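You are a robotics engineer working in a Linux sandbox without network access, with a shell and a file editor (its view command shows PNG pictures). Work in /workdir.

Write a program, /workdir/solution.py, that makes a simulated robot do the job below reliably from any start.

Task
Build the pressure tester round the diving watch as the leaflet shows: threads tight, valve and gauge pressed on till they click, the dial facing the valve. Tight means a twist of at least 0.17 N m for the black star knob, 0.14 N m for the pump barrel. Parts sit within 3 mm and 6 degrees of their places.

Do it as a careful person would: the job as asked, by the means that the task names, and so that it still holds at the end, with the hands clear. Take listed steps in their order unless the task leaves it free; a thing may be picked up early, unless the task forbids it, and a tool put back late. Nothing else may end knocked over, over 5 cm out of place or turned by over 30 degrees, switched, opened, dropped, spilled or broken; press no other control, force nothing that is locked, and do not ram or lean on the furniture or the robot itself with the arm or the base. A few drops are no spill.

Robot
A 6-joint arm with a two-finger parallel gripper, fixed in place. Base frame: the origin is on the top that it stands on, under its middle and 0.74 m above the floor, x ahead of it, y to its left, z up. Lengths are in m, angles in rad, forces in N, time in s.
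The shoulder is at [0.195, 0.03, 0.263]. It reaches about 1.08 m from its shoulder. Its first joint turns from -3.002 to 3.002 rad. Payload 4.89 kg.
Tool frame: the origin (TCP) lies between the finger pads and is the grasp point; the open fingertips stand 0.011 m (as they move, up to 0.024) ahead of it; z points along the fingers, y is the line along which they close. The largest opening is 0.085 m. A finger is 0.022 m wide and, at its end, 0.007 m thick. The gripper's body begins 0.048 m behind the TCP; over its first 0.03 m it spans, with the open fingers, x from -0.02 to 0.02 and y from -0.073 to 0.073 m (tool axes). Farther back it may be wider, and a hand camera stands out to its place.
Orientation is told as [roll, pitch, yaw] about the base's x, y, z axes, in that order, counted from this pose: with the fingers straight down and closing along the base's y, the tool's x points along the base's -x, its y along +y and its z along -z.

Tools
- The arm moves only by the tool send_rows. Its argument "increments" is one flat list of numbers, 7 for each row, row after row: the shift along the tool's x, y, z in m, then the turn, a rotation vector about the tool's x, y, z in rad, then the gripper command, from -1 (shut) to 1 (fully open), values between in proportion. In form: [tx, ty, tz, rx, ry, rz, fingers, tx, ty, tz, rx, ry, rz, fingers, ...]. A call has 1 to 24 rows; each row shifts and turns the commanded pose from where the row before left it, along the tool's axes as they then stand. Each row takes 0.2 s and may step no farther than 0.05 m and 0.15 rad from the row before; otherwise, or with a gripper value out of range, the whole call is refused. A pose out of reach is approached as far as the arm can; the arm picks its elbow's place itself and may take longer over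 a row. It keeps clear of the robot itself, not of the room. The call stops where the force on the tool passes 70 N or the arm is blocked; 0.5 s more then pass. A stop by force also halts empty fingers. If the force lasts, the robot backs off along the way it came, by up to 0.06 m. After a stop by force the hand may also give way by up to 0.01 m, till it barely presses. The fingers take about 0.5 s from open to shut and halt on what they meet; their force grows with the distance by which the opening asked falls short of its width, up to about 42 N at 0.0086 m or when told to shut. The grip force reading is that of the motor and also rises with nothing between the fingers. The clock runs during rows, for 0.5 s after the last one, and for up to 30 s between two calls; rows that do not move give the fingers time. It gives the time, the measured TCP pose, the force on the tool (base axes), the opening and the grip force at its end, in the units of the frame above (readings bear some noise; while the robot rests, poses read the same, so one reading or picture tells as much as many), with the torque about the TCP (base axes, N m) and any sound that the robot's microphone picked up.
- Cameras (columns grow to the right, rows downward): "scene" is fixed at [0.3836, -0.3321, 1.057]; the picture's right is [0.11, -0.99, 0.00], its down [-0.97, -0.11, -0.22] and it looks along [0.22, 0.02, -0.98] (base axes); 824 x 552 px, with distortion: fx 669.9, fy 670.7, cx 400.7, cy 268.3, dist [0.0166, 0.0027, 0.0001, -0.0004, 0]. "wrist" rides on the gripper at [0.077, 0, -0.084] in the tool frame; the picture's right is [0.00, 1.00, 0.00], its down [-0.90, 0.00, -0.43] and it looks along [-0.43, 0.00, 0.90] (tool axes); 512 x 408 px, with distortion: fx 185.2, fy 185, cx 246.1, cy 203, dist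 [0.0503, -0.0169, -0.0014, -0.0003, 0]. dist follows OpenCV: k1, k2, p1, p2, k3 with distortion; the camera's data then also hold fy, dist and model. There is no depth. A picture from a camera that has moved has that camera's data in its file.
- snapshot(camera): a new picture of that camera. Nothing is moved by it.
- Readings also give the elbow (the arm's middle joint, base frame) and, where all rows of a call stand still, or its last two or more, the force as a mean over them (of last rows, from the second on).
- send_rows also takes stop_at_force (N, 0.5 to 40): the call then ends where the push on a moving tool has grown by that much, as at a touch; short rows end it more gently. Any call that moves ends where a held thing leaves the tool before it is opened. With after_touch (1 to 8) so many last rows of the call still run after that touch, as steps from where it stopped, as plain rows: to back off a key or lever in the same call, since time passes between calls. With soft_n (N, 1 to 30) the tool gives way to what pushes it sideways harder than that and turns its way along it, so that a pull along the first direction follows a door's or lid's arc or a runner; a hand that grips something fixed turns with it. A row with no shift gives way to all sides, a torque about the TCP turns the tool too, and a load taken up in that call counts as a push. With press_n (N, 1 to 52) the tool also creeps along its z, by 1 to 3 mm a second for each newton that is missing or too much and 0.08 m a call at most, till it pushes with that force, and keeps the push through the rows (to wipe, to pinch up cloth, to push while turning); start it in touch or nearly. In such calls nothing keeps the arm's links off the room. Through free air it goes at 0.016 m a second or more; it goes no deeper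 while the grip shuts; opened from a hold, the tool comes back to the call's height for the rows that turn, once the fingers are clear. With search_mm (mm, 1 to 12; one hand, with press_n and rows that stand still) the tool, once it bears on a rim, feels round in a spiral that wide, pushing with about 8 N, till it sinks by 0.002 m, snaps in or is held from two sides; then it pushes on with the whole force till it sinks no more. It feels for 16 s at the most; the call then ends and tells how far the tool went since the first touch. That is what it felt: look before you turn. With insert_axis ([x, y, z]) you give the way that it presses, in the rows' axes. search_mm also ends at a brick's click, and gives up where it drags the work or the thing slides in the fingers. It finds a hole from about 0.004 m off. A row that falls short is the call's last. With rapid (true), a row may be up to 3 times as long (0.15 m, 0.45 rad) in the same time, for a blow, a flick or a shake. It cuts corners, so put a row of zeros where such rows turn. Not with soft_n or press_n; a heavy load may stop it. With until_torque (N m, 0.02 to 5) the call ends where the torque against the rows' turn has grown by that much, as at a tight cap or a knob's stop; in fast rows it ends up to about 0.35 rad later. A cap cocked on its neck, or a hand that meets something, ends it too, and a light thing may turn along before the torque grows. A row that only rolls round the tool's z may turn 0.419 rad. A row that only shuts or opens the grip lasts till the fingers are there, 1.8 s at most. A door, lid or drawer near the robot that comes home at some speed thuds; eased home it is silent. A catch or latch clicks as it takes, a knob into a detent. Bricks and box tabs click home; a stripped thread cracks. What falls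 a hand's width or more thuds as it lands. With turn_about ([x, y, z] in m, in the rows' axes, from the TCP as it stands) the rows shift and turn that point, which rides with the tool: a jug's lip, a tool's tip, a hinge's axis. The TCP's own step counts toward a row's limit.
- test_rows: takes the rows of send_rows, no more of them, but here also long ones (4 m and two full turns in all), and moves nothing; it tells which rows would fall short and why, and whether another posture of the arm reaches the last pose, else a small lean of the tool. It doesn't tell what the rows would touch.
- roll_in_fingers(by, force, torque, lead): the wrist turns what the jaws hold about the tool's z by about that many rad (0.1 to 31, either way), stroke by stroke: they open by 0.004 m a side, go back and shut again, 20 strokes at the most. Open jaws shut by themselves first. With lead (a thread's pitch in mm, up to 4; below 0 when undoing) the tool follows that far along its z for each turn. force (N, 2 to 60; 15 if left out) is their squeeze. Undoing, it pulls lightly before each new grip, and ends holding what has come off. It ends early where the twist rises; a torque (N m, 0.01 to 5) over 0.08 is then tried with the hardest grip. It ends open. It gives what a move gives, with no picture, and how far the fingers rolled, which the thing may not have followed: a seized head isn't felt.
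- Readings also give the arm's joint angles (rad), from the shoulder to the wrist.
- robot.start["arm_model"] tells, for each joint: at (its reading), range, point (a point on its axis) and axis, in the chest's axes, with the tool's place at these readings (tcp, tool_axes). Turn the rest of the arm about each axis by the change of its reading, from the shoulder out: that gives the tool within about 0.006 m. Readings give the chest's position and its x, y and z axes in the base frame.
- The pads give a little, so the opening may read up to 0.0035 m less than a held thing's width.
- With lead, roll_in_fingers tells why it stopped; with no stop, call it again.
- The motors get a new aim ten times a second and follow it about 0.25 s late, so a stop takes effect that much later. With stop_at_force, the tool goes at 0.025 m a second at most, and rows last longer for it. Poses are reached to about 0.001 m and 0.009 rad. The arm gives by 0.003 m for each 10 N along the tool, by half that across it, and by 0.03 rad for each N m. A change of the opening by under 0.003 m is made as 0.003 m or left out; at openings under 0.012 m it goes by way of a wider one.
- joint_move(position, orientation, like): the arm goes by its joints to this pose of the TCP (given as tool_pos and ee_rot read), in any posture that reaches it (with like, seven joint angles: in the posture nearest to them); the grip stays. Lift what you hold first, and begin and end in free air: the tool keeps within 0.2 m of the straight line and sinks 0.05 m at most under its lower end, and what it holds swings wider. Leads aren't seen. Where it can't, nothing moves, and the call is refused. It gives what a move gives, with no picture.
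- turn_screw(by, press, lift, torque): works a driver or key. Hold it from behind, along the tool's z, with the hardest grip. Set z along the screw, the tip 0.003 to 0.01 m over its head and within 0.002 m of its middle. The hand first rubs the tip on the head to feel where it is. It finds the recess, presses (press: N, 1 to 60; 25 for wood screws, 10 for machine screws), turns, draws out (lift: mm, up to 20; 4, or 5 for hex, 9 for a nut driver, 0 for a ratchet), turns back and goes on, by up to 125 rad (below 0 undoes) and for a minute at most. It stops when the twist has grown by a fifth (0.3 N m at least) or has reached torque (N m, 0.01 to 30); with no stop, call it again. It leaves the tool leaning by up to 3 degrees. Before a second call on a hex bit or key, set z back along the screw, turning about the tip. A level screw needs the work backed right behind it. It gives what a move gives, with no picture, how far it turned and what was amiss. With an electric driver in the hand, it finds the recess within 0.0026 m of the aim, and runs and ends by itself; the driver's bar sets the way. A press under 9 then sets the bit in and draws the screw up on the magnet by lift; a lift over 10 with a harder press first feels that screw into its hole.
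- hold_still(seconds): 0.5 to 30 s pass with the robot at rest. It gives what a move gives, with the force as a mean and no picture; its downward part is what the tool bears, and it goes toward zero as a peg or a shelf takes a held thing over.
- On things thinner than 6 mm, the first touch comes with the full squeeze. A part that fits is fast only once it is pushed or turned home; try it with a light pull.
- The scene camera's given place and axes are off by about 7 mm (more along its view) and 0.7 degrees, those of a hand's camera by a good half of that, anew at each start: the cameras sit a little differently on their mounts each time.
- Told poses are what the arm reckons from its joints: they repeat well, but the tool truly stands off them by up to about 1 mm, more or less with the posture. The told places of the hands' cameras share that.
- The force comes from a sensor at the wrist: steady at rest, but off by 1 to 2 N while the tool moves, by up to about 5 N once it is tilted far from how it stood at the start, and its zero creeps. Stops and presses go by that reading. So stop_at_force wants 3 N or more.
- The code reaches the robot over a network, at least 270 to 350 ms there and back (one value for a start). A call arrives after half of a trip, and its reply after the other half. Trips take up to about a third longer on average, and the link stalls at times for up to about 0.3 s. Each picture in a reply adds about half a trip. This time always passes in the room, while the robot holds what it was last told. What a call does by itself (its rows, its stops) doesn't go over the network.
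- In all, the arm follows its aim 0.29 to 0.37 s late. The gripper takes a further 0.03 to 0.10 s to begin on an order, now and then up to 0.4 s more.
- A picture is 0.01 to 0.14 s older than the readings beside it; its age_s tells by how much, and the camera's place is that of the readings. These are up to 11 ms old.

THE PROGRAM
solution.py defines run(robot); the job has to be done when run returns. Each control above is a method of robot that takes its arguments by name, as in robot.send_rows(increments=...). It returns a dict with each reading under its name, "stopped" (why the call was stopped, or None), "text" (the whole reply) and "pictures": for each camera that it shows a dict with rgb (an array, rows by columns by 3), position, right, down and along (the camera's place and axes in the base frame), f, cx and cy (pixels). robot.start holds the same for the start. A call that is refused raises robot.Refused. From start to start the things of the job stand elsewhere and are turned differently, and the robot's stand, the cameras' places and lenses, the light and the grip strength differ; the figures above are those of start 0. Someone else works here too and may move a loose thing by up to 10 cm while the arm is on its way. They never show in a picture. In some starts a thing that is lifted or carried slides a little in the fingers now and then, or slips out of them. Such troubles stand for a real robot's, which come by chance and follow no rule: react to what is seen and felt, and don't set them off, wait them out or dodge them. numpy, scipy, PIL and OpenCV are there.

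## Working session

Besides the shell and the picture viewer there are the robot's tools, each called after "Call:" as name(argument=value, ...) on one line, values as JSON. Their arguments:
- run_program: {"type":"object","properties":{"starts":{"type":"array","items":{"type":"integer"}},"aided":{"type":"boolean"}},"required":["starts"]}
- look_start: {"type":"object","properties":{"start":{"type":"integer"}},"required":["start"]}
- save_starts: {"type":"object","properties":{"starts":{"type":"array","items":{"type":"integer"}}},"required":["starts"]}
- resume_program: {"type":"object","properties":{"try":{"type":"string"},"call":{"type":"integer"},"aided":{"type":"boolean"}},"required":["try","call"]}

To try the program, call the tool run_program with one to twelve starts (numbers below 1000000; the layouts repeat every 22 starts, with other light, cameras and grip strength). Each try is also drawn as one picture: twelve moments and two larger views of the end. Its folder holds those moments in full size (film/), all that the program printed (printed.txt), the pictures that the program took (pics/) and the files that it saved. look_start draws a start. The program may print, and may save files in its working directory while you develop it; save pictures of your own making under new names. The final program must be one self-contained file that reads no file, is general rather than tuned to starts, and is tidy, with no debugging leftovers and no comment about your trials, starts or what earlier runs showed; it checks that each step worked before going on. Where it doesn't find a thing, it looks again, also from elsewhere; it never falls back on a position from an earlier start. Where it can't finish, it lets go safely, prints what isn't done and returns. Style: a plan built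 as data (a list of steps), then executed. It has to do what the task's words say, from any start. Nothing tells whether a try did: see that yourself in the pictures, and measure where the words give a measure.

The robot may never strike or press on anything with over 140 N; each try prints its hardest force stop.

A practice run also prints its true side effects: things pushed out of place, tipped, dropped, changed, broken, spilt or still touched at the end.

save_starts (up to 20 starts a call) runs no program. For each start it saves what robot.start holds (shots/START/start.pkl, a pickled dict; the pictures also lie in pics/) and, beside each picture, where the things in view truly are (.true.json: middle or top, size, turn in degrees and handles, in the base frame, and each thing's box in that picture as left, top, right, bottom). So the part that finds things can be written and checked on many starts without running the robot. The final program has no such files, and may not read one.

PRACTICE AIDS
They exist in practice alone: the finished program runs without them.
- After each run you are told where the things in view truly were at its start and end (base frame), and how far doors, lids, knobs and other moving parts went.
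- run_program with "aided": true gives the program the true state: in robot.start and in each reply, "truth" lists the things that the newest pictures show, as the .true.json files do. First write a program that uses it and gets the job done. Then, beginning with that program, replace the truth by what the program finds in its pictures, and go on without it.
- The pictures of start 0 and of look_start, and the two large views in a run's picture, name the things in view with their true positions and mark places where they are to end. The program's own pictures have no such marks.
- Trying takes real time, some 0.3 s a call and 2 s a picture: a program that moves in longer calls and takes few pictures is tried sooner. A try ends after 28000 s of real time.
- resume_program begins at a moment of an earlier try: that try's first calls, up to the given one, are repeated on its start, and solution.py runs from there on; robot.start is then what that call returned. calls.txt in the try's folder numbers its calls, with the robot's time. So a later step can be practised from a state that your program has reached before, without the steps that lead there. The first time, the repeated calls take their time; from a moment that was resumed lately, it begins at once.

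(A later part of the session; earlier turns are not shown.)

```bash
cd /workdir && cat src/40_view.py src/45_search.py
```

```text
# ---------------------------------------------------------------- pictures

# Shades of each colour: log(red / green), log(blue / green) and log brightness, then the spread of each.
SHADES = [(MAT, -.14, -.18, .1, .02, .02, .25), (MAT, -.13, -.19, -.4, .03, .03, .3),
          (WOOD, .17, -.27, .1, .025, .035, .25), (WOOD, .2, -.32, -.5, .04, .06, .35),
          (NOTHING, -.06, -.21, 0, .035, .02, .3), (NOTHING, .02, -.235, 0, .035, .022, .3), (NOTHING, .09, -.255, 0, .035, .025, .3),
          (BLUE, -.19, .23, -.15, .06, .05, .25), (BLUE, -.16, .13, -.7, .06, .07, .3), (BLUE, -.1, .13, .15, .04, .04, .15),
          (BLACK, .02, -.01, -.95, .045, .05, .3), (BLACK, .02, 0, -.45, .03, .035, .2),
          (BLACK, .09, -.12, -.65, .04, .05, .2), (BLACK, -.05, -.08, -.65, .035, .04, .2),
          (METAL, .01, 0, .25, .03, .035, .3), (METAL, .02, -.03, -.3, .06, .06, .3),
          (BRASS, .22, -.64, -.25, .08, .08, .35), (BRASS, .1, -.45, .2, .05, .11, .25), (BRASS, .03, -.15, .5, .03, .1, .1),
          (RED, .85, -.1, -.45, .14, .07, .35), (RED, .55, -.12, -.3, .15, .06, .4),
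          (ORANGE, .61, -.38, -.2, .05, .04, .25), (ORANGE, .6, -.37, -.9, .08, .07, .3),
          (GLASS, -.19, -.13, -.1, .025, .025, .2), (GLASS, -.1, -.125, -.1, .035, .028, .2),
          (GLASS, -.02, -.145, -.1, .035, .028, .2), (GLASS, .06, -.18, -.1, .035, .025, .2),
          (GLASS, -.13, -.055, .07, .025, .03, .14), (GLASS, -.075, -.04, .07, .025, .03, .14), (GLASS, -.03, -.085, .05, .03, .025, .14),
          (RIM, -.135, -.096, 0, .025, .022, .15), (RIM, -.054, -.04, .1, .035, .03, .2),
          (RIM, -.01, -.105, 0, .035, .022, .15), (RIM, .07, -.155, 0, .028, .022, .15),
          (DIAL, -.13, .15, -.5, .07, .07, .35), (DIAL, -.03, .04, .1, .04, .04, .35),
          (STEEL, -.03, -.02, -.2, .12, .14, .35),
          (WHITE, .03, -.04, .4, .03, .04, .25), (WHITE, .04, -.08, -.05, .05, .05, .25)]
SHADE_LOW, SHADE_STEP, SHADE_COUNT = np.array([-.6, -1.1, -2]), np.array([.02, .02, .1]), (90, 90, 28)
MAT_COLOUR = np.array([0.85, 1, 0.81])
WHITE_LEVEL = 25000


@lru_cache(None)
def likeness_table():
    """For every shade, how well it fits each colour: from -1 to 1, stored as 0 to 200."""
    axes = [low + step * (np.arange(count) + 0.5) for low, step, count in zip(SHADE_LOW, SHADE_STEP, SHADE_COUNT)]
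    density, count = np.zeros((len(COLOURS) + 1,) + SHADE_COUNT, np.float32), np.zeros(len(COLOURS) + 1, np.float32)
    for colour, *numbers in SHADES:
        bells = [np.exp(-0.5 * ((axis - mean) / width) ** 2) / width for axis, mean, width in zip(axes, numbers, numbers[3:])]
        density[colour] += np.einsum("i,j,k->ijk", *bells)
        count[colour] += 1
    density = density.reshape(len(count), -1).T / count
    share = np.full(len(count), 0.03, np.float32)
    share[[MAT, WOOD, NOTHING, RIM]] = 0.12, 0.12, 0.12, 0
    odds = np.log((density[:, :-1] + 1) / (density @ share + 1.5)[:, None])
    return np.round(np.clip(odds, -2, 2) * 50 + 100).astype(np.uint8)


def shade_index(samples):
    logs = np.log(samples.astype(np.float32) / WHITE_LEVEL + 0.15)
    shades = (logs[..., 0] - logs[..., 1], logs[..., 2] - logs[..., 1], logs.mean(-1))
    return np.ravel_multi_index([((s - low) / step).astype(int) for s, low, step in zip(shades, SHADE_LOW, SHADE_STEP)],
                                SHADE_COUNT, mode="clip")


def likeness(samples, colours):
    return likeness_table()[shade_index(samples), colours] / 100 - 1


@dataclass(eq=False)
class Camera:
    """What is learnt about a camera: how far its told place lies ahead of its mount, how it truly sits, and how it shows the mat."""
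    ahead: float = 0
    error: np.ndarray = field(default_factory=frame)
    mat: tuple = (140, 165, 135)


class View:
    """A picture, freed of distortion and colour cast, and the pose from which it was taken."""

    def __init__(self, picture, camera, tool=None, opening=WIDEST, held=Solid()):
        self.camera, self.tool, self.opening, self.held = camera, tool, opening, held
        self.focal, self.middle = picture["f"], np.array([picture["cx"], picture["cy"]])
        lens = np.array([[self.focal, 0, self.middle[0]], [0, picture["fy"], self.middle[1]], [0, 0, 1]])
        ideal = np.array([[self.focal, 0, self.middle[0]], [0, self.focal, self.middle[1]], [0, 0, 1]])
        self.size = picture["rgb"].shape[1::-1]
        maps = cv2.initUndistortRectifyMap(lens, np.array(picture["dist"], float), None, ideal, self.size, cv2.CV_32FC1)
        self.filled = ((maps[0] > 1) & (maps[0] < self.size[0] - 2) & (maps[1] > 1) & (maps[1] < self.size[1] - 2))[::2, ::2]
        image = cv2.GaussianBlur(picture["rgb"].astype(np.float32), (0, 0), 0.6)
        some = image[::3, ::3].reshape(-1, 3)
        green = some[(some[:, 1] > 1.07 * some[:, [0, 2]].max(1)) & (some[:, 1] > 90)]
        if len(green) > 0.03 * len(some):
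            camera.mat = np.median(green, 0)
        image = cv2.remap(image, *maps, cv2.INTER_CUBIC) * (WHITE_LEVEL * MAT_COLOUR / camera.mat)
        self.image = np.clip(image, 0, 65535).astype(np.uint16)
        axes = np.stack([picture["right"], picture["down"], picture["along"]], 1)
        self.told = frame(Rotation.from_matrix(axes).as_matrix(), picture["position"]) @ shift(-Z * camera.ahead)
        self.depths = {}

    @property
    def pose(self):
        return self.told @ self.camera.error

    @property
    def eye(self):
        return self.pose[:3, 3]

    def project(self, points):
        """The pixels and depths of points."""
        local = (points - self.eye) @ self.pose[:3, :3]
        return self.focal * local[..., :2] / np.maximum(local[..., 2:], 1e-3) + self.middle, local[..., 2]

    def rays(self, pixels):
        flat = (pixels - self.middle) / self.focal
        return np.concatenate([flat, np.ones_like(flat[..., :1])], -1) @ self.pose[:3, :3].T

    def grid(self):
        """Every second pixel."""
        return np.stack(np.meshgrid(*map(np.arange, self.filled.shape[::-1])), -1) * 2 + 0.5

    def free_depths(self):
        """How far the camera sees, at the grid's pixels, before the robot or what it holds gets in the way."""
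        key = (self.held, tuple(np.round(self.camera.error[:3, 3] / MM)))
        if key not in self.depths:
            robot = ROBOT_PLATE if self.tool is None else ROBOT_PLATE + (gripper(self.opening) + self.held).at(self.tool)
            depths = np.where(self.filled, np.minimum(robot.cast(self.eye, self.rays(self.grid()))[0], 9), 0)
            self.depths = {key: ndimage.minimum_filter(depths, 3, mode="constant")}
        return self.depths[key]

    def free_depth(self, pixels):
        index = np.clip(pixels // 2, 0, np.array(self.filled.shape[::-1]) - 1).astype(int)
        return self.free_depths()[index[..., 1], index[..., 0]]

    def sees(self, points):
        pixels, depth = self.project(points)
        return (depth > 0.02) & (depth < self.free_depth(pixels))

    def sample(self, pixels):
        return cv2.remap(self.image, pixels.astype(np.float32), None, cv2.INTER_LINEAR).astype(np.float32)


# ---------------------------------------------------------------- fitting shapes to pictures

@dataclass
class Match:
    """How the edges of a shape lie against those in a picture."""
    points: np.ndarray
    pieces: np.ndarray
    slopes: np.ndarray
    offsets: np.ndarray
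    weights: np.ndarray
    clear: np.ndarray


def match_edges(view, solid, pose, reach, others=Solid()):
    """Looks for the solid's edges in the picture, up to reach pixels from where they are expected."""
    eye = spot(inverse(pose), view.eye)
    points, ways, pieces = solid.outline(eye, solid.spacing)
    seen = view.sees(apply(pose, points))
    points, ways, pieces = points[seen], ways[seen], pieces[seen]
    around = others.between(view.eye, pose[:3, 3], solid.extent).at(inverse(pose))
    scene = solid + around[around.colours != GLASS]
    seen = scene[scene.colours != GLASS].cast(eye, points - eye)[0] > 1 - 0.8 * MM / norm(points - eye)
    points, ways, pieces = points[seen], ways[seen], pieces[seen]
    if not len(points):
        return None
    to_camera = inverse(view.pose) @ pose
    local, ways = apply(to_camera, points), ways @ to_camera[:3, :3].T
    flat = local[:, :2] / local[:, 2:]
    ahead = ways[:, :2] - flat * ways[:, 2:]
    across = unit(ahead)[:, ::-1] * (1, -1)
    slopes = np.hstack([across, -(across * flat).sum(1, keepdims=True)]) * view.focal / local[:, 2:]
    steps = np.arange(-2 * reach - 3, 2 * reach + 4) / 2
    pixels = (view.focal * flat + view.middle)[:, None] + steps[:, None] * across[:, None]
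    profile = sum(view.sample(pixels + side * unit(ahead)[:, None]) for side in (-1, 0, 1)) / 3

    change = (profile[:, 2:] - profile[:, :-2]) / WHITE_LEVEL
    grey = change.mean(-1, keepdims=True)
    contrast = norm(grey + (change - grey) * np.where(np.isin(solid.colours[pieces], (GLASS, RIM)), 4, 2)[:, None, None])
    before, here, after = contrast[:, 1:-3], contrast[:, 2:-2], contrast[:, 3:-1]

    beside = view.rays(pixels[:, 2 * reach + 3 + np.array([-2, 2])]) @ pose[:3, :3]
    first, second = solid.colour_of(solid.cast(eye, beside)[1]).T
    agreement = 1
    for own, other, side in ((first, second, profile[:, :-6]), (second, first, profile[:, 6:])):
        fits = np.where((own == NOTHING)[:, None], 0.4 - 0.6 * likeness(side, other[:, None]), likeness(side, own[:, None]))
        agreement = agreement * np.clip(0.65 + 0.55 * fits, 0.15, 1)

    strength = np.where((here > before) & (here >= after), here ** 2 / (here ** 2 + 0.06 ** 2), 0) * agreement
    steps = steps[3:-3]
    best = np.arange(len(points)), (strength * here ** 0.3 * np.exp(-0.7 * (steps / reach) ** 2)).argmax(1)
    offsets = steps[best[1]] + 0.25 * (after - before)[best] / np.maximum((2 * here - before - after)[best], 1e-6)
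    clear = np.minimum(norm(ahead) * 1.5, 1) * np.where(first == second, 0.25, 1)
    return Match(points, pieces, slopes, np.where(strength[best] > 0, offsets, 0), strength[best] * clear, clear)


def spread_of(shift_mm, turn_deg):
    """The information matrix for a pose that is known to so much along and about its axes."""
    return np.diag(np.concatenate([np.broadcast_to(shift_mm, 3) * MM, np.broadcast_to(turn_deg, 3) * DEG]) ** -2.0)


LOOSE = spread_of(5, 8)
MOUNT = spread_of(4, 0.5)


def fit(views, solid, pose, reaches=(5, 4, 3, 2, 2), known=LOOSE, others=Solid(), camera=None):
    """The pose at which the solid's edges fit the pictures best. A camera's mount is corrected with it."""
    prior = pose
    for reach in reaches:
        rows, offsets, weights = [np.zeros((0, 12))], [np.zeros(0)], [np.zeros(0)]
        for view in views:
            match = match_edges(view, solid, pose, reach, others)
            if match:
                to_camera = inverse(view.pose) @ pose
                own = match.slopes @ to_camera[:3, :3]
                mount = -np.hstack([match.slopes, np.cross(apply(to_camera, match.points), match.slopes)])
                rows.append(np.hstack([own, np.cross(match.points, own), mount * (view.camera is camera)]))
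                offsets.append(match.offsets)
                weights.append(match.weights)
        rows, offsets, weights = np.concatenate(rows), np.concatenate(offsets), np.concatenate(weights)
        held = block_diag(known, MOUNT)
        pull = -held @ np.concatenate([to_step(inverse(prior) @ pose), to_step(camera.error if camera else np.eye(4))])
        step = np.zeros(12)
        for width in np.array([1.5, 0.9, 0.6, 0.45]) * reach:
            trust = weights / (1 + ((offsets - rows @ step) / width) ** 2) ** 2
            step = np.linalg.solve((rows.T * trust) @ rows + held, rows.T @ (trust * offsets) + pull)
        pose = pose @ from_step(step[:6])
        if camera:
            camera.error = camera.error @ from_step(step[6:])
    return pose


def edge_score(views, solid, pose, others=Solid()):
    """The share of the solid's edges that the pictures show where they should be."""
    matches = [match for match in (match_edges(view, solid, pose, 2, others) for view in views) if match]
    found = sum((match.weights * np.exp(-match.offsets ** 2)).sum() for match in matches)
    return found / (sum(match.clear.sum() for match in matches) + 5)


def colour_score(views, solid, pose, others=Solid()):
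    """How well the pictures show the solid's colours inside its outline, and others just outside: -1 to 1."""
    placed, inside, outside = solid.at(pose), [], []
    for view in views:
        pixels = view.project(apply(pose, solid.edges(solid.spacing)[0]))[0]
        low, high = np.maximum(pixels.min(0) - 5, 0), np.minimum(pixels.max(0) + 5, view.size)
        if np.any(high - low < 8):
            continue
        stride = max(1, np.sqrt(np.prod(high - low)) / 45)
        grid = np.stack(np.meshgrid(*[np.arange(a, b, stride) for a, b in zip(low, high)]), -1)
        rays = view.rays(grid)
        depth, piece = placed.cast(view.eye, rays)
        if np.all(piece == NOTHING):
            continue
        gap, nearest = ndimage.distance_transform_edt(piece == NOTHING, return_indices=True)
        around = others.between(view.eye, pose[:3, 3], solid.extent)
        cover = np.minimum(around[around.colours != GLASS].cast(view.eye, rays)[0], view.free_depth(grid))
        seen = depth[tuple(nearest)] < cover + 2 * MM
        fits = likeness(view.sample(grid), solid.colours[piece[tuple(nearest)]])
        inside.extend(fits[seen & (gap == 0)])
        outside.extend(-fits[seen & (gap * stride > 1.5) & (gap <= max(1.5, 4 / stride))])
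    return 0.65 * np.sum(inside) / (len(inside) + 20) + 0.35 * np.sum(outside) / (len(outside) + 20)


def score(views, solid, pose, others=Solid()):
    return (edge_score(views, solid, pose, others) + colour_score(views, solid, pose, others)) / 2
# ---------------------------------------------------------------- searching the pictures

MOST_POSES = 300000


class Volume:
    """A block of space in which each cell knows how well the pictures show it in each colour."""

    def __init__(self, views, origin, low, high, grain, masked=Solid()):
        self.views, self.grain = views, grain
        self.corner = origin @ shift(low)
        self.shape = tuple(np.ceil((np.array(high) - low) / grain).astype(int)[::-1] + 1)
        self.shades = [shade_index(view.image).astype(np.int32) for view in views]
        self.planes = [self.warps(view, masked) for view in views]
        self.known = {}

    def warps(self, view, masked):
        """For each level of cells: the map from cells to pixels, and how well the camera sees each cell."""
        to_camera = (inverse(view.pose) @ self.corner)[:3] * ([self.grain] * 3 + [1])
        to_pixels = np.array([[view.focal, 0, view.middle[0]], [0, view.focal, view.middle[1]], [0, 0, 1]]) @ to_camera
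        depth = to_camera[2, 0] * np.arange(self.shape[2]) + to_camera[2, 1] * np.arange(self.shape[1])[:, None]
        hidden = masked.cast(view.eye, view.rays(view.grid()))[1] != NOTHING
        depths, planes = np.where(ndimage.binary_dilation(hidden), 0, view.free_depths()), []
        for level in range(self.shape[0]):
            warp = np.stack([to_pixels[:, 0], to_pixels[:, 1], to_pixels[:, 2] * level + to_pixels[:, 3]], 1)
            free = self.warped(depths, np.diag([0.5, 0.5, 1]) @ warp)
            away = depth + warp[2, 2]
            planes.append((warp, np.where((away > 0.02) & (away < free), np.minimum(view.focal / away, 1500) ** 2 / 1e4, 0).astype(np.uint8)))
        return planes

    def warped(self, image, warp):
        return cv2.warpPerspective(image, warp, self.shape[:0:-1], flags=cv2.INTER_LINEAR | cv2.WARP_INVERSE_MAP)

    def places(self, colour):
        """The middles of the lowest level's cells that have a colour."""
        return apply(self.corner, np.argwhere(self.cells(colour)[:1] > 30)[:, ::-1] * self.grain)

    def cells(self, colour):
        if colour not in self.known:
            total, count = np.zeros((2,) + self.shape, np.float32)
            for shades, planes in zip(self.shades, self.planes):
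                image = np.take(likeness_table()[:, colour], shades) / np.float32(100) - 1
                for level, (warp, seen) in enumerate(planes):
                    total[level] += self.warped(image, warp) * seen
                    count[level] += seen
            self.known[colour] = np.round(100 * total / (count + 5)).astype(np.int8)
        return self.known[colour]


@lru_cache(None)
def patterns(kind):
    """For each way that a kind of thing may lie: its pose, and points on it and round it with colours and weights."""
    found, random = [], np.random.default_rng(0)
    for up in kind.ups:
        pose = swing(up, Z) @ shift(-kind.solid.middle)
        pose = shift(-Z * kind.solid.at(pose).bounds()[0][:, 2].min()) @ pose
        solid = kind.solid.at(pose)
        reach = np.abs(solid.bounds())[..., :2].max() + 2.5 * kind.grain
        grid = np.stack(np.meshgrid(*[np.linspace(-reach, reach, 48)] * 2, solid.middle[2:]), -1)[:, :, 0]
        points, colours = [], []
        for way in -tilts(Z, 25)[::-2]:
            depth, piece = solid.cast(grid - way, np.broadcast_to(way, grid.shape))
            hit = piece != NOTHING
            points.extend(grid[hit] + (depth[hit, None] - 1) * way)
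            colours.extend(solid.colours[piece[hit]])
        gap, nearest = ndimage.distance_transform_edt(~hit, return_indices=True)
        rim = np.abs(gap * 2 * reach / 47 - 1.6 * kind.grain) < 0.6 * kind.grain
        points, colours = np.array(points)[np.not_equal(colours, STEEL)], np.array(colours)[np.not_equal(colours, STEEL)]
        on, off = random.permutation(len(points))[:90], random.permutation(rim.sum())[:45]
        anchor = np.argmax([np.sum(colours[norm(points - point) < 1.5 * kind.grain] == colour) * np.mean(colours == colour)
                            for point, colour in zip(points[on], colours[on])])
        on[[0, anchor]] = on[[anchor, 0]]
        halo = (grid + Z * (1 - depth[tuple(nearest)])[..., None])[rim][off]
        weights = np.bincount(colours[on])[colours[on]] ** -0.35
        found.append((pose, np.vstack([points[on], halo]), np.append(colours[on], solid.colours[piece[tuple(nearest)]][rim][off]),
                      np.append(0.65 * weights / weights.sum(), np.full(len(off), -0.35 / len(off)))))
    return found


def matches(volume, kind, allowed, more_floors=()):
    """The rough poses in which a kind of thing suits the colours in a volume, and how well."""
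    found, shape = [], np.array(volume.shape[::-1])
    ways_to_lie = list(itertools.product(patterns(kind), kind.floors + more_floors))
    for (pose, points, colours, weights), floor in ways_to_lie:
        angles = round_about(1 if kind.folds != 1 and abs(pose[2, 2]) > 0.99 else kind.turns)
        pose, points = shift(Z * floor * MM) @ pose, points + Z * (floor * MM - volume.corner[2, 3])
        offsets = np.round(apply(turn(Z, angles), points) / volume.grain).astype(int)
        offsets[..., 2] = np.clip(offsets[..., 2], 0, shape[2] - 1)
        anchors = np.argwhere(volume.cells(colours[0])[offsets[0, 0, 2]] > 0)[:, ::-1]
        turned = np.repeat(np.arange(len(angles)), len(anchors))
        places = (anchors - offsets[:, :1, :2]).reshape(-1, 2)
        total = np.zeros(len(places))
        for number, (colour, weight) in enumerate(zip(colours, weights)):
            x, y = np.clip(places + offsets[turned, number, :2], 0, shape[:2] - 1).T
            total += volume.cells(colour)[offsets[0, number, 2], y, x] * (weight / 100)
            if number in (5, 15, 40):
                keep = total > (-0.25 if number < 40 else 0) * weights[:number + 1].sum()
                places, turned, total = places[keep], turned[keep], total[keep]
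        best = np.argsort(-total)[:min(np.sum(total > 0), 3000)]
        table = volume.corner @ shift(-Z * volume.corner[2, 3])
        poses = table @ shift(np.pad(places[best] * volume.grain, ((0, 0), (0, 1)))) @ turn(Z, angles)[turned[best]] @ pose
        keep = np.flatnonzero(allowed(poses, floor) if allowed else np.ones(len(poses)))[:MOST_POSES // len(ways_to_lie)]
        found.append((total[best][keep], poses[keep]))
    return [np.concatenate(column) for column in zip(*found)]


def likeliest(kind, totals, poses, count):
    """The best of the poses that differ from each other."""
    best = []
    while len(best) < count and len(totals):
        best.append(poses[totals.argmax()])
        keep = ~alike(kind, poses, best[-1])
        totals, poses = totals[keep], poses[keep]
    return best


def guesses(volume, kind, count, allowed=None):
    return likeliest(kind, *matches(volume, kind, allowed), count)


def centre(kind, poses):
    return spot(poses, kind.solid.middle)


def alike(kind, poses, pose, angle=35 * DEG):
    """Whether poses are much the same as a pose."""
    near = norm(centre(kind, poses) - centre(kind, pose)) < 8 * kind.solid.spacing
    near &= poses[..., :3, 2] @ pose[:3, 2] > np.cos(angle)
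    return near & (poses[..., :3, 0] @ pose[:3, 0] > np.cos(angle)) if kind.folds == 1 else near


def best_views(views, point, count, radius=0.02):
    """The views that show the space round a point largest."""
    probes = point + radius * np.vstack([np.zeros(3), X, -X, Y, -Y])
    merit = [view.sees(probes).mean() ** 2 * view.focal / norm(point - view.eye) for view in views]
    return [views[i] for i in np.argsort(merit)[::-1][:count] if merit[i] > 0]


def refine(views, kind, pose, others=Solid(), reaches=None):
    """A rough pose made exact, with its score."""
    known = spread_of((15, 15, 0.5), (0.1, 0.1, 8)) if kind.ups is UPRIGHT else LOOSE
    centred = kind.solid.centred
    reaches = reaches or (10, 7) * (kind.name == cylinder.name) + (5, 3, 2, 2)
    results = []
    for angle in (0, np.pi / kind.folds) if kind.folds > 1 else (0,):
        start = pose @ turn(Z, angle) @ shift(kind.solid.middle)
        fitted = fit(views, centred, start, reaches, known, others)
        results.append((score(views, centred, fitted, others) + kind.faintness, fitted @ shift(-kind.solid.middle)))
    return max(results, key=lambda result: result[0])
```

```bash
cd /workdir && cat exp/devhook.py exp/e8.py exp/e7.py lq lg; ls runs | tail -15; ls runs/030_start133
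```

```text
import os, pickle, time, sys, io
np.set_printoptions(precision=2, suppress=True, linewidth=220)
LOG = open('log.txt', 'w')
START = int(os.getcwd().split('start')[-1]) if 'start' in os.getcwd() else -1
def log(*a): print(*a, file=LOG, flush=True)
_print = print
def print(*a, **k):
    _print(*a, **k)
    if 'file' not in k: _print('PRINT', *a, file=LOG, flush=True)
def mm(v): return np.round(np.array(v) / MM, 1)
def st(p):
    s = to_step(p); return f'{mm(s[:3])} {np.round(s[3:] / DEG, 1)}'
def short(kind): return kind.name.split()[-1]

class Spy:
    """logs every call"""
    def __init__(self, robot):
        self._r, self.start, self.Refused, self.n, self.truth, self.shots, self.job = robot, robot.start, robot.Refused, 0, {}, [], None
        self.see(robot.start); self.last = {a: b for a, b in robot.start.items() if a not in ('pictures', 'text')}
    def see(self, r):
        T = r.get('truth') or []
        for name in {t['name'] for t in T}:
            x = [t for t in T if t['name'] == name]
            held = self.job and self.job.bench.held and self.job.bench.held.kind.name == name
            if name in self.truth and name != 'black star knob' and len(x) == 1 and name in KINDS and not held:
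                d = norm(np.subtract(x[0]['centre'], self.truth[name][0]['centre']))
                if d > 0.006: log('  SHIFTED', name, round(d / MM), 'tilt', self.truth[name][0]['tilt'], '->', x[0]['tilt'], 'z', x[0]['centre'][2])
            old = [o for o in self.truth.get(name, []) if name == 'black star knob' and len(x) < 3 and all(norm(np.subtract(o['centre'], t['centre'])) > 0.01 for t in x)]
            self.truth[name] = (x + old)[:3]
    def __getattr__(self, name):
        f = getattr(self._r, name)
        def call(**k):
            r = f(**k); self.n += 1; self.see(r)
            o = {a: b for a, b in k.items() if a not in ('increments', 'insert_axis')}
            rows = len(k.get('increments', [])) // 7
            if name == 'snapshot':
                self.shots.append(dict(n=self.n, cam=k['camera'], pic={a: b for a, b in r['pictures'][k['camera']].items() if a != 'rgb'}, truth=r.get('truth'), opening=self.last['opening']))
                log(self.n, 'snap', len(self.shots) - 1)
            elif name != 'test_rows':
                self.last = {a: b for a, b in r.items() if a not in ('pictures', 'text')}
                known = ('text','pictures','clock','tool_pos','ee_rot','wrist_force','torque','opening','gripper_force','joint angles','elbow','chest position','chest axes','truth','stopped','mean force','mean torque','stops so far',"joints allow a turn about the tool's z of")
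                log(self.n, name[:4], rows, o or '', f"t{r['clock']:.0f}", mm(r['tool_pos']), 'F', np.array(r['wrist_force']), 'T', r['torque'], 'o', mm(r['opening']), r['gripper_force'], (r['stopped'] or '')[:45 + 200 * ('passe' in (r['stopped'] or ''))], {a: b for a, b in r.items() if a not in known and not a.startswith('stopped')} or '')
            return r
        return call

KINDS = {k.name: k for k in (ring, stand, watch, cylinder, lip_seal, lid, knob, valve, gauge, barrel, plunger, base, leaflet, seal_board, pump_board, knob_board, gear_board)}
class Saver(pickle.Pickler):
    def persistent_id(self, o):
        if isinstance(o, type) and globals().get(o.__name__) is o: return ('cls', o.__name__)
        if isinstance(o, Kind): return ('kind', o.name)
        if isinstance(o, Spy): return ('robot',)
        if isinstance(o, Step) and o in PLAN: return ('step', PLAN.index(o))
        if isinstance(o, Hold): return next(('hold', k.name, h.index(o)) for k, h in HOLDS.items() if o in h)
def load_job(path, robot):
    class Loader(pickle.Unpickler):
        def persistent_load(self, p):
            return PLAN[p[1]] if p[0] == 'step' else globals()[p[1]] if p[0] == 'cls' else KINDS[p[1]] if p[0] == 'kind' else robot if p[0] == 'robot' else HOLDS[KINDS[p[1]]][p[2]]
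    return Loader(open(path, 'rb')).load()
def save_job(job, number):
    job.arm.reply = {a: b for a, b in job.arm.reply.items() if a != 'pictures'}
    Saver(open(f'job_{number}.pkl', 'wb')).dump((job.arm.robot.n, job))
    pickle.dump(job.arm.robot.shots, open('shots.pkl', 'wb'))

def nearest_truth(robot, thing):
    return min(robot.truth.get(thing.kind.name, [None]), key=lambda t: t and norm(thing.centre - t['centre']))
def err(robot, thing):
    t = thing.pose is not None and nearest_truth(robot, thing)
    return f"err {mm(thing.centre - t['centre'])} tilt {angle_between(thing.pose[:3, 2], Z) / DEG:.1f} true {t['tilt']}" if t else ''
def traced(cls, name, after):
    f = getattr(cls, name)
    def g(self, *a, **k):
        log('>', name); r = f(self, *a, **k); after(self, r, *a); return r
    setattr(cls, name, g)
def _surveyed(s, r, *a):
    o = ''
    for p in s.loose():
        t = p.pose is not None and nearest_truth(s.robot, p)
        o += f" {short(p.kind)}:" + ('MISSING' if p.pose is None else f"{getattr(p, 'quality', 0) * 100:.0f}" + (f"/{norm(p.centre - t['centre']) / MM:.0f}" if t else ''))
    log('SURVEY leaflet', round(s.leaflet_quality, 2), 'boards', [round(float(b.quality), 2) for b in s.boards], 'mount', st(s.camera.error), o)
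traced(Bench, 'survey', _surveyed)
traced(Bench, 'locate', lambda s, r, t: log('located', short(t.kind), round(t.quality, 2), mm(t.centre), err(s.robot, t)))
traced(Hand, 'look', lambda s, r, *a: log('in hand', st(s.in_hand @ s.move.on_part), np.round(s.quality, 2), err(s.arm.robot, Thing(s.bench.held.kind, r.tool @ s.in_hand))))
traced(Hand, 'reach_for', lambda s, r, g, *a: log('reached', round(s.last_look, 2), st(inverse(g) @ s.arm.pose)))
traced(Bench, 'sight', lambda s, r, h, v: log('host seen', round(s.sight_quality, 2), st(inverse(h.pose) @ r), mm(s.base.pose[:2, 3]), round(heading(s.base.pose) / DEG, 1)))
traced(Job, 'insert', lambda s, r, *a: log('inserted', mm(s.height) if r else 'ALREADY', s.arm.load))
traced(Arm, 'push', lambda s, r, f: log('pushed', f, mm(s.pose[:3, 3]), s.load, s.clicks))
traced(Job, 'lower', lambda s, r, f: log('lowered', f, mm(s.height)))
def _yaw(s, p):
    t = nearest_truth(s.arm.robot, s.part_for(p)); b = s.arm.robot.truth.get('tester base')
    return f"yaw {(t['yaw'] - b[0]['yaw'] + 180) % 360 - 180:.0f} z {t['centre'][2]}" if t and b else ''
traced(Job, 'inspect', lambda s, r, p: log('inspected', round(s.quality, 2), mm(s.offset(p)[:2]), round(s.offset(p)[2] / DEG, 1), err(s.arm.robot, s.part_for(p)), _yaw(s, p)))
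traced(Bench, 'look_round', lambda s, r, t: log('looked round', short(t.kind), round(t.quality, 2), err(s.robot, t), [(mm(x['centre']), x['tilt']) for x in s.robot.truth.get(t.kind.name, [])]))
traced(Hand, 'let_go', lambda s, r, *a: hasattr(s.arm.robot.job, 'on_nipple') and log('on nipple', mm(s.arm.robot.job.__dict__.pop('on_nipple'))))
traced(Job, 'press_from_above', lambda s, r, *a: log('pressed', a[-1], s.arm.clicks))
_run = Screwing.run
def srun(self, steps, **o):
    before = self.arm.joints[5]; r = _run(self, steps, **o)
    self.trace = getattr(self, 'trace', '') + (f" [{self.arm.joints[5] - before:.1f}{'!' * r}]" if len(steps) > 1 else '') + f" {(self.arm.twist - self.rest_twist) * 100:.0f}"
    return r
Screwing.run = srun
traced(Screwing, 'leave', lambda s, r: log('TURNS', getattr(s, 'trace', ''), err(s.arm.robot, s.thing)))
_take = Hand.take
def take(self, thing, m, views):
    log('TAKE', f"lean {m.grip.lean / DEG:.0f} hold {HOLDS[thing.kind].index(m.grip.hold)} at {mm(m.grip.pose[:3, 3])} cost {m.cost:.2f} open {mm(m.opening)} {mm(m.release)} tilts {[round(angle_between((p @ m.on_part)[:3, 2], -Z) / DEG) for p in (thing.pose, m.goal)]} to {mm(m.goal[:3, 3])} tilt {angle_between(m.goal[:3, 2], Z) / DEG:.0f}")
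    return _take(self, thing, m, views)
Hand.take = take

DROP, DROPS, RNG = {}, {}, np.random.default_rng(START + 1000)
_follow = Arm.follow
def follow(self, poses, pace):
    """practice: let a carried part fall on the way"""
    job = self.robot.job; held = job.bench.held
    if held and not DROPS.get(held) and len(poses) > 4:
        DROPS[held] = True
        if RNG.random() < DROP.get(held.kind, DROP.get(None, 0)):
            share = RNG.uniform(0.15, 1); k = max(2, int(len(poses) * share))
            _follow(self, poses[:k], pace)
            way = unit(poses[min(k + 1, len(poses) - 1)][:3, 3] - poses[k - 2][:3, 3]) * pace * (share < 0.95)
            step = np.append(self.pose[:3, :3].T @ way, np.zeros(3))
            tilt = RNG.uniform(0, 0.12) * (RNG.random() < 0.6) * RNG.choice((-1, 1))
            rows = self.rows(np.tile(step * 0.3 + (0, 0, 0, 0, tilt, 0), (4, 1)))
            asked, self.asked = self.asked, min(WIDEST, self.opening + 0.006)
            rows += self.rows(np.tile(step, (4, 1))); self.asked = asked
            rows += self.rows(np.zeros((3, 6)))
            log('INJECTED DROP', short(held.kind), round(share, 2), round(tilt * 4 / DEG))
            self.note(self.robot.send_rows(increments=rows))
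            if self.grip_force < 1 or self.opening < 0.002: raise Lost('dropped for practice')
            raise Trouble('practice drop failed')
    return _follow(self, poses, pace)
Arm.follow = follow

RESUME, choose = None, lambda plan: plan
def run(robot):
    robot = Spy(robot); plan = choose(list(PLAN)); saved = set()
    if RESUME:
        robot.n, job = load_job(f'/workdir/runs/{RESUME[0]}/job_{RESUME[1]}.pkl', robot); job.arm.note(robot.start)
    else:
        job = Job(robot, plan)
    robot.job = job
    try:
        while job.left and job.attempt < ATTEMPTS:
            number = len(job.done)
            if not job.trouble:
                if number not in saved: save_job(job, number); saved.add(number)
                log('=====', number, job.left[0].text, 'call', robot.n, 't', robot.last['clock'])
            job.try_next_step()
        log('===== END' if not job.left else '===== GAVE UP', robot.last['clock'])
    except Exception:
        import traceback; log(traceback.format_exc()[-1500:])
    finally:
        save_job(job, 99)
    try:
        job.stand_clear()
    finally:
        pickle.dump(robot.shots, open('shots.pkl', 'wb')); log('cpu', time.process_time(), 'rss', __import__('resource').getrusage(0).ru_maxrss >> 10)
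DROP={None:0.22}
def _drag(self, step):
    thing = self.part_for(step); self.bench.locate(thing); before = thing.centre
    try:
        self.hand.shove(thing)
    except Trouble as t:
        log('drag trouble', t)
    thing.lose(); self.bench.locate(thing); log('DRAGGED', short(thing.kind), mm(thing.centre - before))
def _aside(self, step):
    thing = self.part_for(step); self.hand.move_aside(thing, self.bench.locate(thing)); self.bench.locate(thing)
Job._drag, Job._aside = _drag, _aside
S = lambda a, k: Step(a + k.name, a, k, base, (0, 0, 0))
choose = lambda plan: plan[:1] + {73: [S('_aside', valve), S('_drag', barrel)], 95: [S('_drag', valve), S('_aside', valve), S('_drag', knob)],
    117: [S('_aside', valve), S('_drag', watch), S('_drag', lip_seal)], 79: [S('_drag', plunger), S('_drag', valve), S('_drag', barrel)]}[START]
#!/bin/bash
# very compact log: no moves at all
grep -vE '^[0-9]+ (snap|send)|^> |^stroke|^host seen' runs/$1/log.txt | cut -c1-${2:-200}
#!/bin/bash
# compact log: drops plain moves
grep -vE '^[0-9]+ snap|^> |^[0-9]+ send [0-9]+  t.* o [0-9.]+ [0-9.]+  $' runs/$1/log.txt | cut -c1-${2:-200}
029_start146
029_start147
029_start148
029_start149
029_start150
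030_start132
030_start133
030_start136
030_start137
030_start138
030_start140
030_start141
030_start151
030_start152
030_start153
calls.txt
film
film.png
job_0.pkl
job_1.pkl
job_2.pkl
job_3.pkl
job_4.pkl
job_5.pkl
job_6.pkl
job_7.pkl
job_8.pkl
job_9.pkl
job_99.pkl
log.txt
pics
printed.txt
shots.pkl
solution.py
```

```bash
cd /workdir && ./lq 030_start133 170 | awk '/===== 6 /{f=1} f' | head -150
```

```text
===== 6 set the lip seal into the cylinder call 266 t 572.5
located seal 0.78 [ 357.2 -572.4   13.9] err [ 1.2  0.6 -0.1] tilt 0.9 true 0
TAKE lean 0 hold 0 at [ 0.  23.2 31.4] cost 2.02 open 29.3 29.3 tilts [1, 0] to [ 240.4 -549.5  101.2] tilt 0
reached 0.7 [-0.1  0.2 -0.3] [-0.2 -0.2  0.3]
in hand [-0.6 -0.3  0.2] [ 0.3 -0.6 -0.1] [0.71 0.79] err [ 1.8 -0.1 -0. ] tilt 1.3 true 0
INJECTED DROP seal 0.5 -25
PRINT set the lip seal into the cylinder: dropped for practice
looked round seal 0.59 err [0.6 0.3 0.2] tilt 38.1 true 37 [(array([ 312., -530.,   19.]), 37)]
located seal 0.71 [ 312.5 -529.9   19.2] err [0.5 0.1 0.2] tilt 37.0 true 37
inspected 0.44 [0.2 0.3] 0.4 err [1.1 0.5 0.3] tilt 0.4 true 0 yaw 172 z 0.067
inspected 0.39 [ 0.4 -1.5] 1.8 err [ 0.6  0.9 -1.8] tilt 1.7 true 0 yaw -180 z 0.067
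located seal 0.71 [ 312.4 -529.8   19.2] err [0.4 0.2 0.2] tilt 37.4 true 37
TAKE lean 0 hold 0 at [ 0.  23.2 31.4] cost 2.23 open 29.3 29.3 tilts [37, 0] to [ 240.4 -549.5  101.2] tilt 0
reached 0.63 [-0.6  0.5 -0.5] [-0.1  0.  -0.1]
PRINT set the lip seal into the cylinder: the part slipped out of the fingers
looked round seal 0.62 err [0.6 0.8 1.1] tilt 52.4 true 51 [(array([ 305., -535.,   23.]), 51)]
located seal 0.75 [ 305.4 -534.1   23.8] err [0.4 0.9 0.8] tilt 52.2 true 51
inspected 0.46 [0.2 0.2] 0.4 err [1.2 0.6 0.2] tilt 0.4 true 0 yaw 172 z 0.067
inspected 0.39 [ 0.4 -2. ] 2.9 err [ 0.4  0.7 -2.3] tilt 2.7 true 0 yaw -180 z 0.067
located seal 0.72 [ 305.2 -534.1   23.5] err [0.2 0.9 0.5] tilt 52.0 true 51
TAKE lean -15 hold 0 at [-6.  23.2 31.7] cost 2.66 open 29.3 29.3 tilts [38, 15] to [ 240.3 -549.5  101.2] tilt 0
reached 0.75 [ 0.5 -0.1  0.3] [-0.1 -0.1  0.2]
in hand [2.6 1.2 0.5] [ 5.3 -5.7 -2.3] [0.5  0.72] err [ 0.1  0.  -1.5] tilt 45.2 true 44
in hand [2.6 1.2 0.5] [ 5.4 -5.7 -2.3] [0.76 0.77] err [ 1.3 -0.2 -0.6] tilt 0.1 true 1
in hand [2.6 1.2 0.5] [ 5.3 -5.8 -2.3] [0.71 0.74] err [ 0.9  0.1 -0.8] tilt 0.4 true 1
inserted 0.8 [-0.1  0.8 -0.2]
inspected 0.72 [0.5 2.4] 2.4 err [0.9 0.3 0.6] tilt 2.4 true 1 yaw 42 z 0.109
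===== 7 lower the lid over the rods call 415 t 876.3
located lid 0.65 [ 225.6 -862.    24.4] err [ 0.6  0.  -0.6] tilt 0.1 true 0
TAKE lean 0 hold 0 at [ 0.   0.  34.6] cost 0.00 open 40.0 40.0 tilts [0, 0] to [ 240.3 -549.4  113. ] tilt 0
reached 0.63 [ 0.2 -0.3 -0.1] [0.1 0.1 0.1]
in hand [0. 0. 0.] [-0.1 -0.  -0. ] [0.58 0.59] err [ 0.7  0.1 -0.5] tilt 0.1 true 0
in hand [0.  0.  0.1] [-0.  0. -0.] [0.6  0.62] err [1.1 0.7 0.3] tilt 0.2 true 0
in hand [0.  0.  0.1] [-0.1  0.  -0. ] [0.61 0.63] err [ 0.6  0.  -0.3] tilt 0.2 true 0
inserted -0.3 [0.  2.3 6.2]
lowered 12 -0.7
inspected 0.64 [ 0.9 -0.3] 0.7 err [ 0.9 -0.2 -0.3] tilt 0.7 true 0 yaw 0 z 0.13
===== 8 run knob 1 down its rod call 460 t 967.2
located knob 0.74 [ 111.6 -605.3    8.1] err [0.6 0.7 0.1] tilt 0.7 true 0
TAKE lean 0 hold 0 at [ 0.   0.  28.7] cost 0.00 open 40.5 40.5 tilts [1, 0] to [ 286.  -549.4  126.8] tilt 0
reached 0.63 [-0.   0.4 -0.6] [ 0.1 -0.1  0. ]
in hand [ 0.3 -0.4  0.1] [ 0.4  1.4 -0. ] [0.53 0.61] err [0.8 1.4 0.8] tilt 1.9 true 0
INJECTED DROP knob 0.89 0
PRINT run knob 1 down its rod: dropped for practice
looked round knob 0.76  [(array([ 450., -535.,    8.]), 0), (array([ 453., -622.,    8.]), 0), (array([ 266., -561.,  129.]), 0)]
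SURVEY leaflet 0.6 boards [0.81, 0.73, 0.81, 0.71] mount [ -2.1   1.5 -10.4] [-0.2 -0.1  0.1]  knob:81/2 knob:76/2 knob:MISSING valve:66/1 gauge:75/2 barrel:79/2 plunger:
located knob 0.65 [ 454.1 -621.2    8.1] err [1.1 0.8 0.1] tilt 1.0 true 0
TAKE lean 0 hold 0 at [ 0.   0.  28.7] cost 0.00 open 40.5 40.5 tilts [1, 0] to [ 286.4 -550.3  126.8] tilt 0
reached 0.61 [-1.  -0.4  0.3] [-0.2 -0.1 -0.2]
in hand [1.5 0.6 0. ] [-0.1 -0.2  0.2] [0.46 0.7 ] err [ 0.8  0.8 -0.7] tilt 0.5 true 0
in hand [1.5 0.7 0.1] [-0.1 -0.2  0.2] [0.77 0.78] err [ 1.4  0.7 -0.1] tilt 0.2 true 1
in hand [1.5 0.7 0.1] [-0.1 -0.2  0.2] [0.58 0.59] err [ 1.   0.5 -0.9] tilt 0.3 true 0
lowered 5 10.9
PRINT run knob 1 down its rod: the black star knob does not go in
in hand [1.5 0.7 0.1] [-0.1 -0.2  0.2] [0.67 0.71] err [ 1.4  1.1 -1. ] tilt 1.0 true 6
located knob 0.57 [ 388.9 -386.8   15.7] err [ 0.9  1.2 -0.3] tilt 1.6 true 0
TAKE lean 0 hold 0 at [ 0.   0.  28.7] cost 0.00 open 40.5 40.5 tilts [2, 0] to [ 286.5 -548.6  126.8] tilt 0
reached 0.59 [ 0.1 -0.1 -0.4] [ 0.2 -0.3 -0.1]
in hand [0.1 0.6 0.1] [-0.3  0.7  0.7] [0.63 0.75] err [ 0.9 -0.4 -0.1] tilt 2.1 true 0
in hand [0.1 0.7 0.1] [-0.3  0.7  0.7] [0.75 0.76] err [1.4 0.9 0.5] tilt 0.0 true 2
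in hand [0.1 0.7 0.1] [-0.3  0.7  0.7] [0.59 0.6 ] err [1.5 1.  0.1] tilt 0.1 true 2
lowered 5 10.6
PRINT run knob 1 down its rod: the black star knob does not go in
in hand [0.  0.7 0. ] [-0.3  0.7  0.7] [0.73 0.76] err [1.  0.8 0.3] tilt 0.3 true 5
in hand [0.  0.7 0. ] [-0.3  0.7  0.7] [0.59 0.6 ] err [ 1.4  1.7 -0.5] tilt 0.2 true 4
  SHIFTED orange lip seal 7 tilt 0 -> 0 z 0.107
  SHIFTED watch stand 7 tilt 0 -> 0 z 0.044
  SHIFTED black seal ring 7 tilt 0 -> 0 z 0.025
  SHIFTED chamber lid 6 tilt 0 -> 0 z 0.13
  SHIFTED diving watch 7 tilt 0 -> 0 z 0.067
  SHIFTED clear cylinder 7 tilt 0 -> 0 z 0.067
lowered 5 10.4
PRINT run knob 1 down its rod: the black star knob does not go in
PRINT run knob 1 down its rod: the part slipped out of the fingers
looked round knob 0.74  [(array([ 450., -535.,    8.]), 0), (array([ 361., -478.,   12.]), 158), (array([ 272., -561.,  129.]), 0)]
SURVEY leaflet 0.58 boards [0.74, 0.76, 0.76, 0.72] mount [ -3.    0.9 -10.9] [-0.4  0.   0.1]  knob:72/1 knob:64/1 knob:74/258 valve:66/1 gauge:74/2 barrel:78/1 plunger:
located knob 0.52 [ 362.2 -478.1   12.1] err [ 1.2 -0.1  0.1] tilt 157.3 true 158
TAKE lean -105 hold 0 at [-17.2   0.   -2.3] cost 2.39 open 31.5 40.5 tilts [53, 15] to [ 390.  -379.8   20.5] tilt 90
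reached 0.6 [ 0.4 -1.1 -0. ] [-0.3  0.4 -0.1]
in hand [-1.3  0.4 -0.6] [-0.2  3.   1.1] [0.51 0.57] err [ 1.7  0.2 -0. ] tilt 160.4 true 158
in hand [-1.3  0.4 -0.6] [-0.2  3.   1.1] [0.52 0.53] err [ 0.6  1.1 -0. ] tilt 90.2 true 88
located knob 0.54 [ 388.4 -389.5   20.5] err [ 0.4  0.5 -0.5] tilt 88.4 true 90
TAKE lean -30 hold 0 at [-14.2   0.   29.7] cost 1.60 open 40.5 40.5 tilts [59, 30] to [ 389.8 -337.9    8. ] tilt 0
reached 0.41 [ 0.2 -0.3  1.5] [-0.1  0.1 -0.1]
in hand [-1.1  0.3 -1.2] [0.3 1.  0. ] [0.37 0.49] err [ 0.9  0.8 -0.2] tilt 89.5 true 90
in hand [-1.1  0.3 -1.2] [0.3 1.  0. ] [0.56 0.57] err [ 0.9  0.1 -0.5] tilt 0.1 true 1
located knob 0.62 [ 389.7 -338.    16. ] err [ 0.7  0.  -0. ] tilt 0.2 true 0
TAKE lean 0 hold 0 at [ 0.   0.  28.7] cost 0.00 open 40.5 40.5 tilts [0, 0] to [ 296.5 -548.3  126.8] tilt 0
reached 0.7 [-0.7  0.2 -0. ] [-0.2  0.3 -0.3]
in hand [0.5 0.3 0. ] [0.1 1.1 0.2] [0.57 0.68] err [-0.   0.8 -0. ] tilt 1.1 true 0
in hand [0.5 0.3 0. ] [0.1 1.1 0.2] [0.75 0.77] err [ 0.4  1.  -0.5] tilt 0.2 true 1
in hand [0.5 0.3 0. ] [0.1 1.1 0.2] [0.62 0.63] err [ 0.6  0.2 -0.5] tilt 0.2 true 1
lowered 5 10.7
PRINT run knob 1 down its rod: the black star knob does not go in
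in hand [0.5 0.3 0. ] [0.1 1.1 0.2] [0.7 0.7] err [ 1.1  0.5 -0.1] tilt 1.2 true 2
located knob 0.68 [ 390.1 -388.4   16.1] err [1.1 0.6 0.1] tilt 1.0 true 0
TAKE lean 0 hold 0 at [ 0.   0.  28.7] cost 0.00 open 40.5 40.5 tilts [1, 0] to [ 296.4 -547.3  126.8] tilt 0
reached 0.75 [ 0.  -0.3  0.2] [-0.1  0.  -0.1]
in hand [0. 0. 0.] [ 0.  0. -0.] [0.62 0.64] err [ 1.1  0.4 -0.5] tilt 0.9 true 0
in hand [-0.3  0.4  0.3] [ 0.1  0.8 -0.1] [0.73 0.78] err [ 1.2  1.  -0.7] tilt 0.7 true 1
in hand [-0.3  0.4  0.4] [ 0.1  0.8 -0.1] [0.61 0.61] err [ 1.3  0.5 -0.2] tilt 0.2 true 1
lowered 5 9.2
inserted 9.2 [-0.3 -0.8  1.1]
PRINT run knob 1 down its rod: the black star knob is not on its thread
located knob 0.46 [ 296.7 -570.8   33.5] err [ 0.7  1.2 -1.5] tilt 88.1 true 90
TAKE lean -45 hold 0 at [-16.4   0.   27.5] cost 1.44 open 40.5 40.5 tilts [43, 45] to [ 399.4 -187.8    0. ] tilt 0
reached 0.41 [-0.2  0.1 -0.1] [ 0.1 -0.1 -0.5]
in hand [0. 0. 0.] [ 0. -0. -0.] [0.5  0.51] err [ 1.   0.5 -1.5] tilt 88.0 true 90
in hand [-0.  0.  0.] [ 0.  0. -0.] [0.49 0.51] err [0.2 1.8 0.3] tilt 0.3 true 5
located knob 0.75 [ 400.5 -189.6    8. ] err [0.5 0.4 0. ] tilt 0.9 true 0
TAKE lean 0 hold 0 at [ 0.   0.  28.7] cost 0.20 open 40.5 40.5 tilts [1, 0] to [ 296.4 -547.   126.8] tilt 0
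reached 0.74 [ 0.4 -0.3 -0.3] [-0.1  0.  -0. ]
in hand [-0.   0.1 -0. ] [-0. -0.  0.] [0.72 0.74] err [0.5 0.7 0.4] tilt 1.0 true 0
in hand [0. 0. 0.] [ 0.  0. -0.] [0.7  0.71] err [0.5 0.5 0.1] tilt 0.5 true 1
in hand [0. 0. 0.] [ 0.  0. -0.] [0.58 0.6 ] err [0.6 0.6 0.6] tilt 0.3 true 1
inserted 5.2 [ 0.2  0.3 -2. ]
TURNS  [3.4] 4 [5.8] 4 [5.8] 3 [5.8] 1 [5.8] 2 [2.3] 1 err [ 1.1 -0.2  0.3] tilt 0.0 true 0
===== 9 run knob 2 down its rod call 937 t 1997.8
looked round knob 0.52  [(array([ 450., -535.,    8.]), 0), (array([ 350., -624.,   16.]), 180), (array([ 297., -547.,  130.]), 0)]
SURVEY leaflet 0.59 boards [0.72, 0.77, 0.67, 0.71] mount [ -3.5   1.3 -10.5] [-0.4 -0.   0.1]  knob:77/2 knob:52/2 valve:71/2 gauge:74/2 barrel:76/2 plunger:76/3
located knob 0.5 [ 351.1 -624.    16.3] err [ 1.1 -0.   0.3] tilt 178.7 true 180
TAKE lean -120 hold 0 at [-15.8   0.   -7.9] cost 3.05 open 31.5 40.5 tilts [60, 30] to [ 385.9 -394.1   20.5] tilt 90
reached 0.55 [-0.5 -0.1  0.3] [-0.2  0.5  0.1]
in hand [-0. -0. -0.] [ 0.  0. -0.] [0.55 0.55] err [ 0.9  0.4 -0.3] tilt 178.7 true 180
in hand [-0. -0. -0.] [ 0.  0. -0.] [0.46 0.48] err [ 0.8  0.5 -0.2] tilt 90.3 true 90
  SHIFTED orange lip seal 25 tilt 0 -> 3 z 0.11
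  SHIFTED watch stand 26 tilt 0 -> 3 z 0.046
  SHIFTED black seal ring 28 tilt 0 -> 3 z 0.027
  SHIFTED tester base 21 tilt 0 -> 3 z 0.069
  SHIFTED chamber lid 26 tilt 0 -> 3 z 0.133
  SHIFTED diving watch 26 tilt 0 -> 3 z 0.069
  SHIFTED clear cylinder 26 tilt 0 -> 3 z 0.07
located knob 0.54 [ 382.1 -383.    20.1] err [1.1 0.  0.1] tilt 86.6 true 90
TAKE lean 60 hold 0 at [20.1  0.  22.7] cost 1.75 open 40.5 40.5 tilts [30, 60] to [ 389.8 -337.1    8. ] tilt 0
reached 0.36 [-0.2 -0.   0.4] [ 0.1 -0.1  0.1]
in hand [-0. -0. -0.] [ 0. -0. -0.] [0.43 0.48] err [ 0.1 -0.1  0. ] tilt 86.3 true 90
in hand [-0. -0. -0.] [ 0. -0. -0.] [0.6  0.62] err [ 1.  -0.1 -0.6] tilt 0.2 true 4
located knob 0.64 [ 390.6 -337.3   15.9] err [ 0.6  0.7 -0.1] tilt 0.6 true 0
TAKE lean 0 hold 0 at [ 0.   0.  28.7] cost 0.00 open 40.5 40.5 tilts [1, 0] to [ 230.3 -505.7  126.8] tilt 0
reached 0.71 [-0.1 -0.2 -0.2] [ 0.   0.1 -0. ]
in hand [ 0.1 -0.   0. ] [ 0.  0. -0.] [0.57 0.61] err [ 0.3 -0.2 -0. ] tilt 0.7 true 0
in hand [0.1 0.3 0.4] [ 1.6 -0.2 -3.2] [0.58 0.65] err [ 0.9 -0.4 -0.7] tilt 1.5 true 1
PRINT run knob 2 down its rod: the tester is not where it was
in hand [ 0.4 -0.1  6.1] [ 1.9 -0.6 -3.1] [0.29 0.57] err [ 0.2  0.2 -6.6] tilt 0.5 true 1
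in hand [ 0.5 -0.1  6.1] [ 1.9 -0.6 -3.1] [0.46 0.47] err [-0.1  0.5 -6.4] tilt 0.7 true 2
PRINT run knob 2 down its rod: the tester is not where it was
in hand [ 0.6 -0.1  6.7] [ 3.3 -1.2 -4. ] [0.6  0.65] err [ 0.1  0.3 -6.8] tilt 1.5 true 2
PRINT run knob 2 down its rod: the tester is not where it was
in hand [ 1.1 -0.   5.7] [ 3.9 -3.4 -5.1] [0.55 0.65] err [-0.1 -0.6 -8.6] tilt 2.1 true 4
in hand [ 1.1 -0.   5.7] [ 3.9 -3.4 -5.1] [0.45 0.47] err [ 0.2 -0.2 -8.5] tilt 1.0 true 6
```

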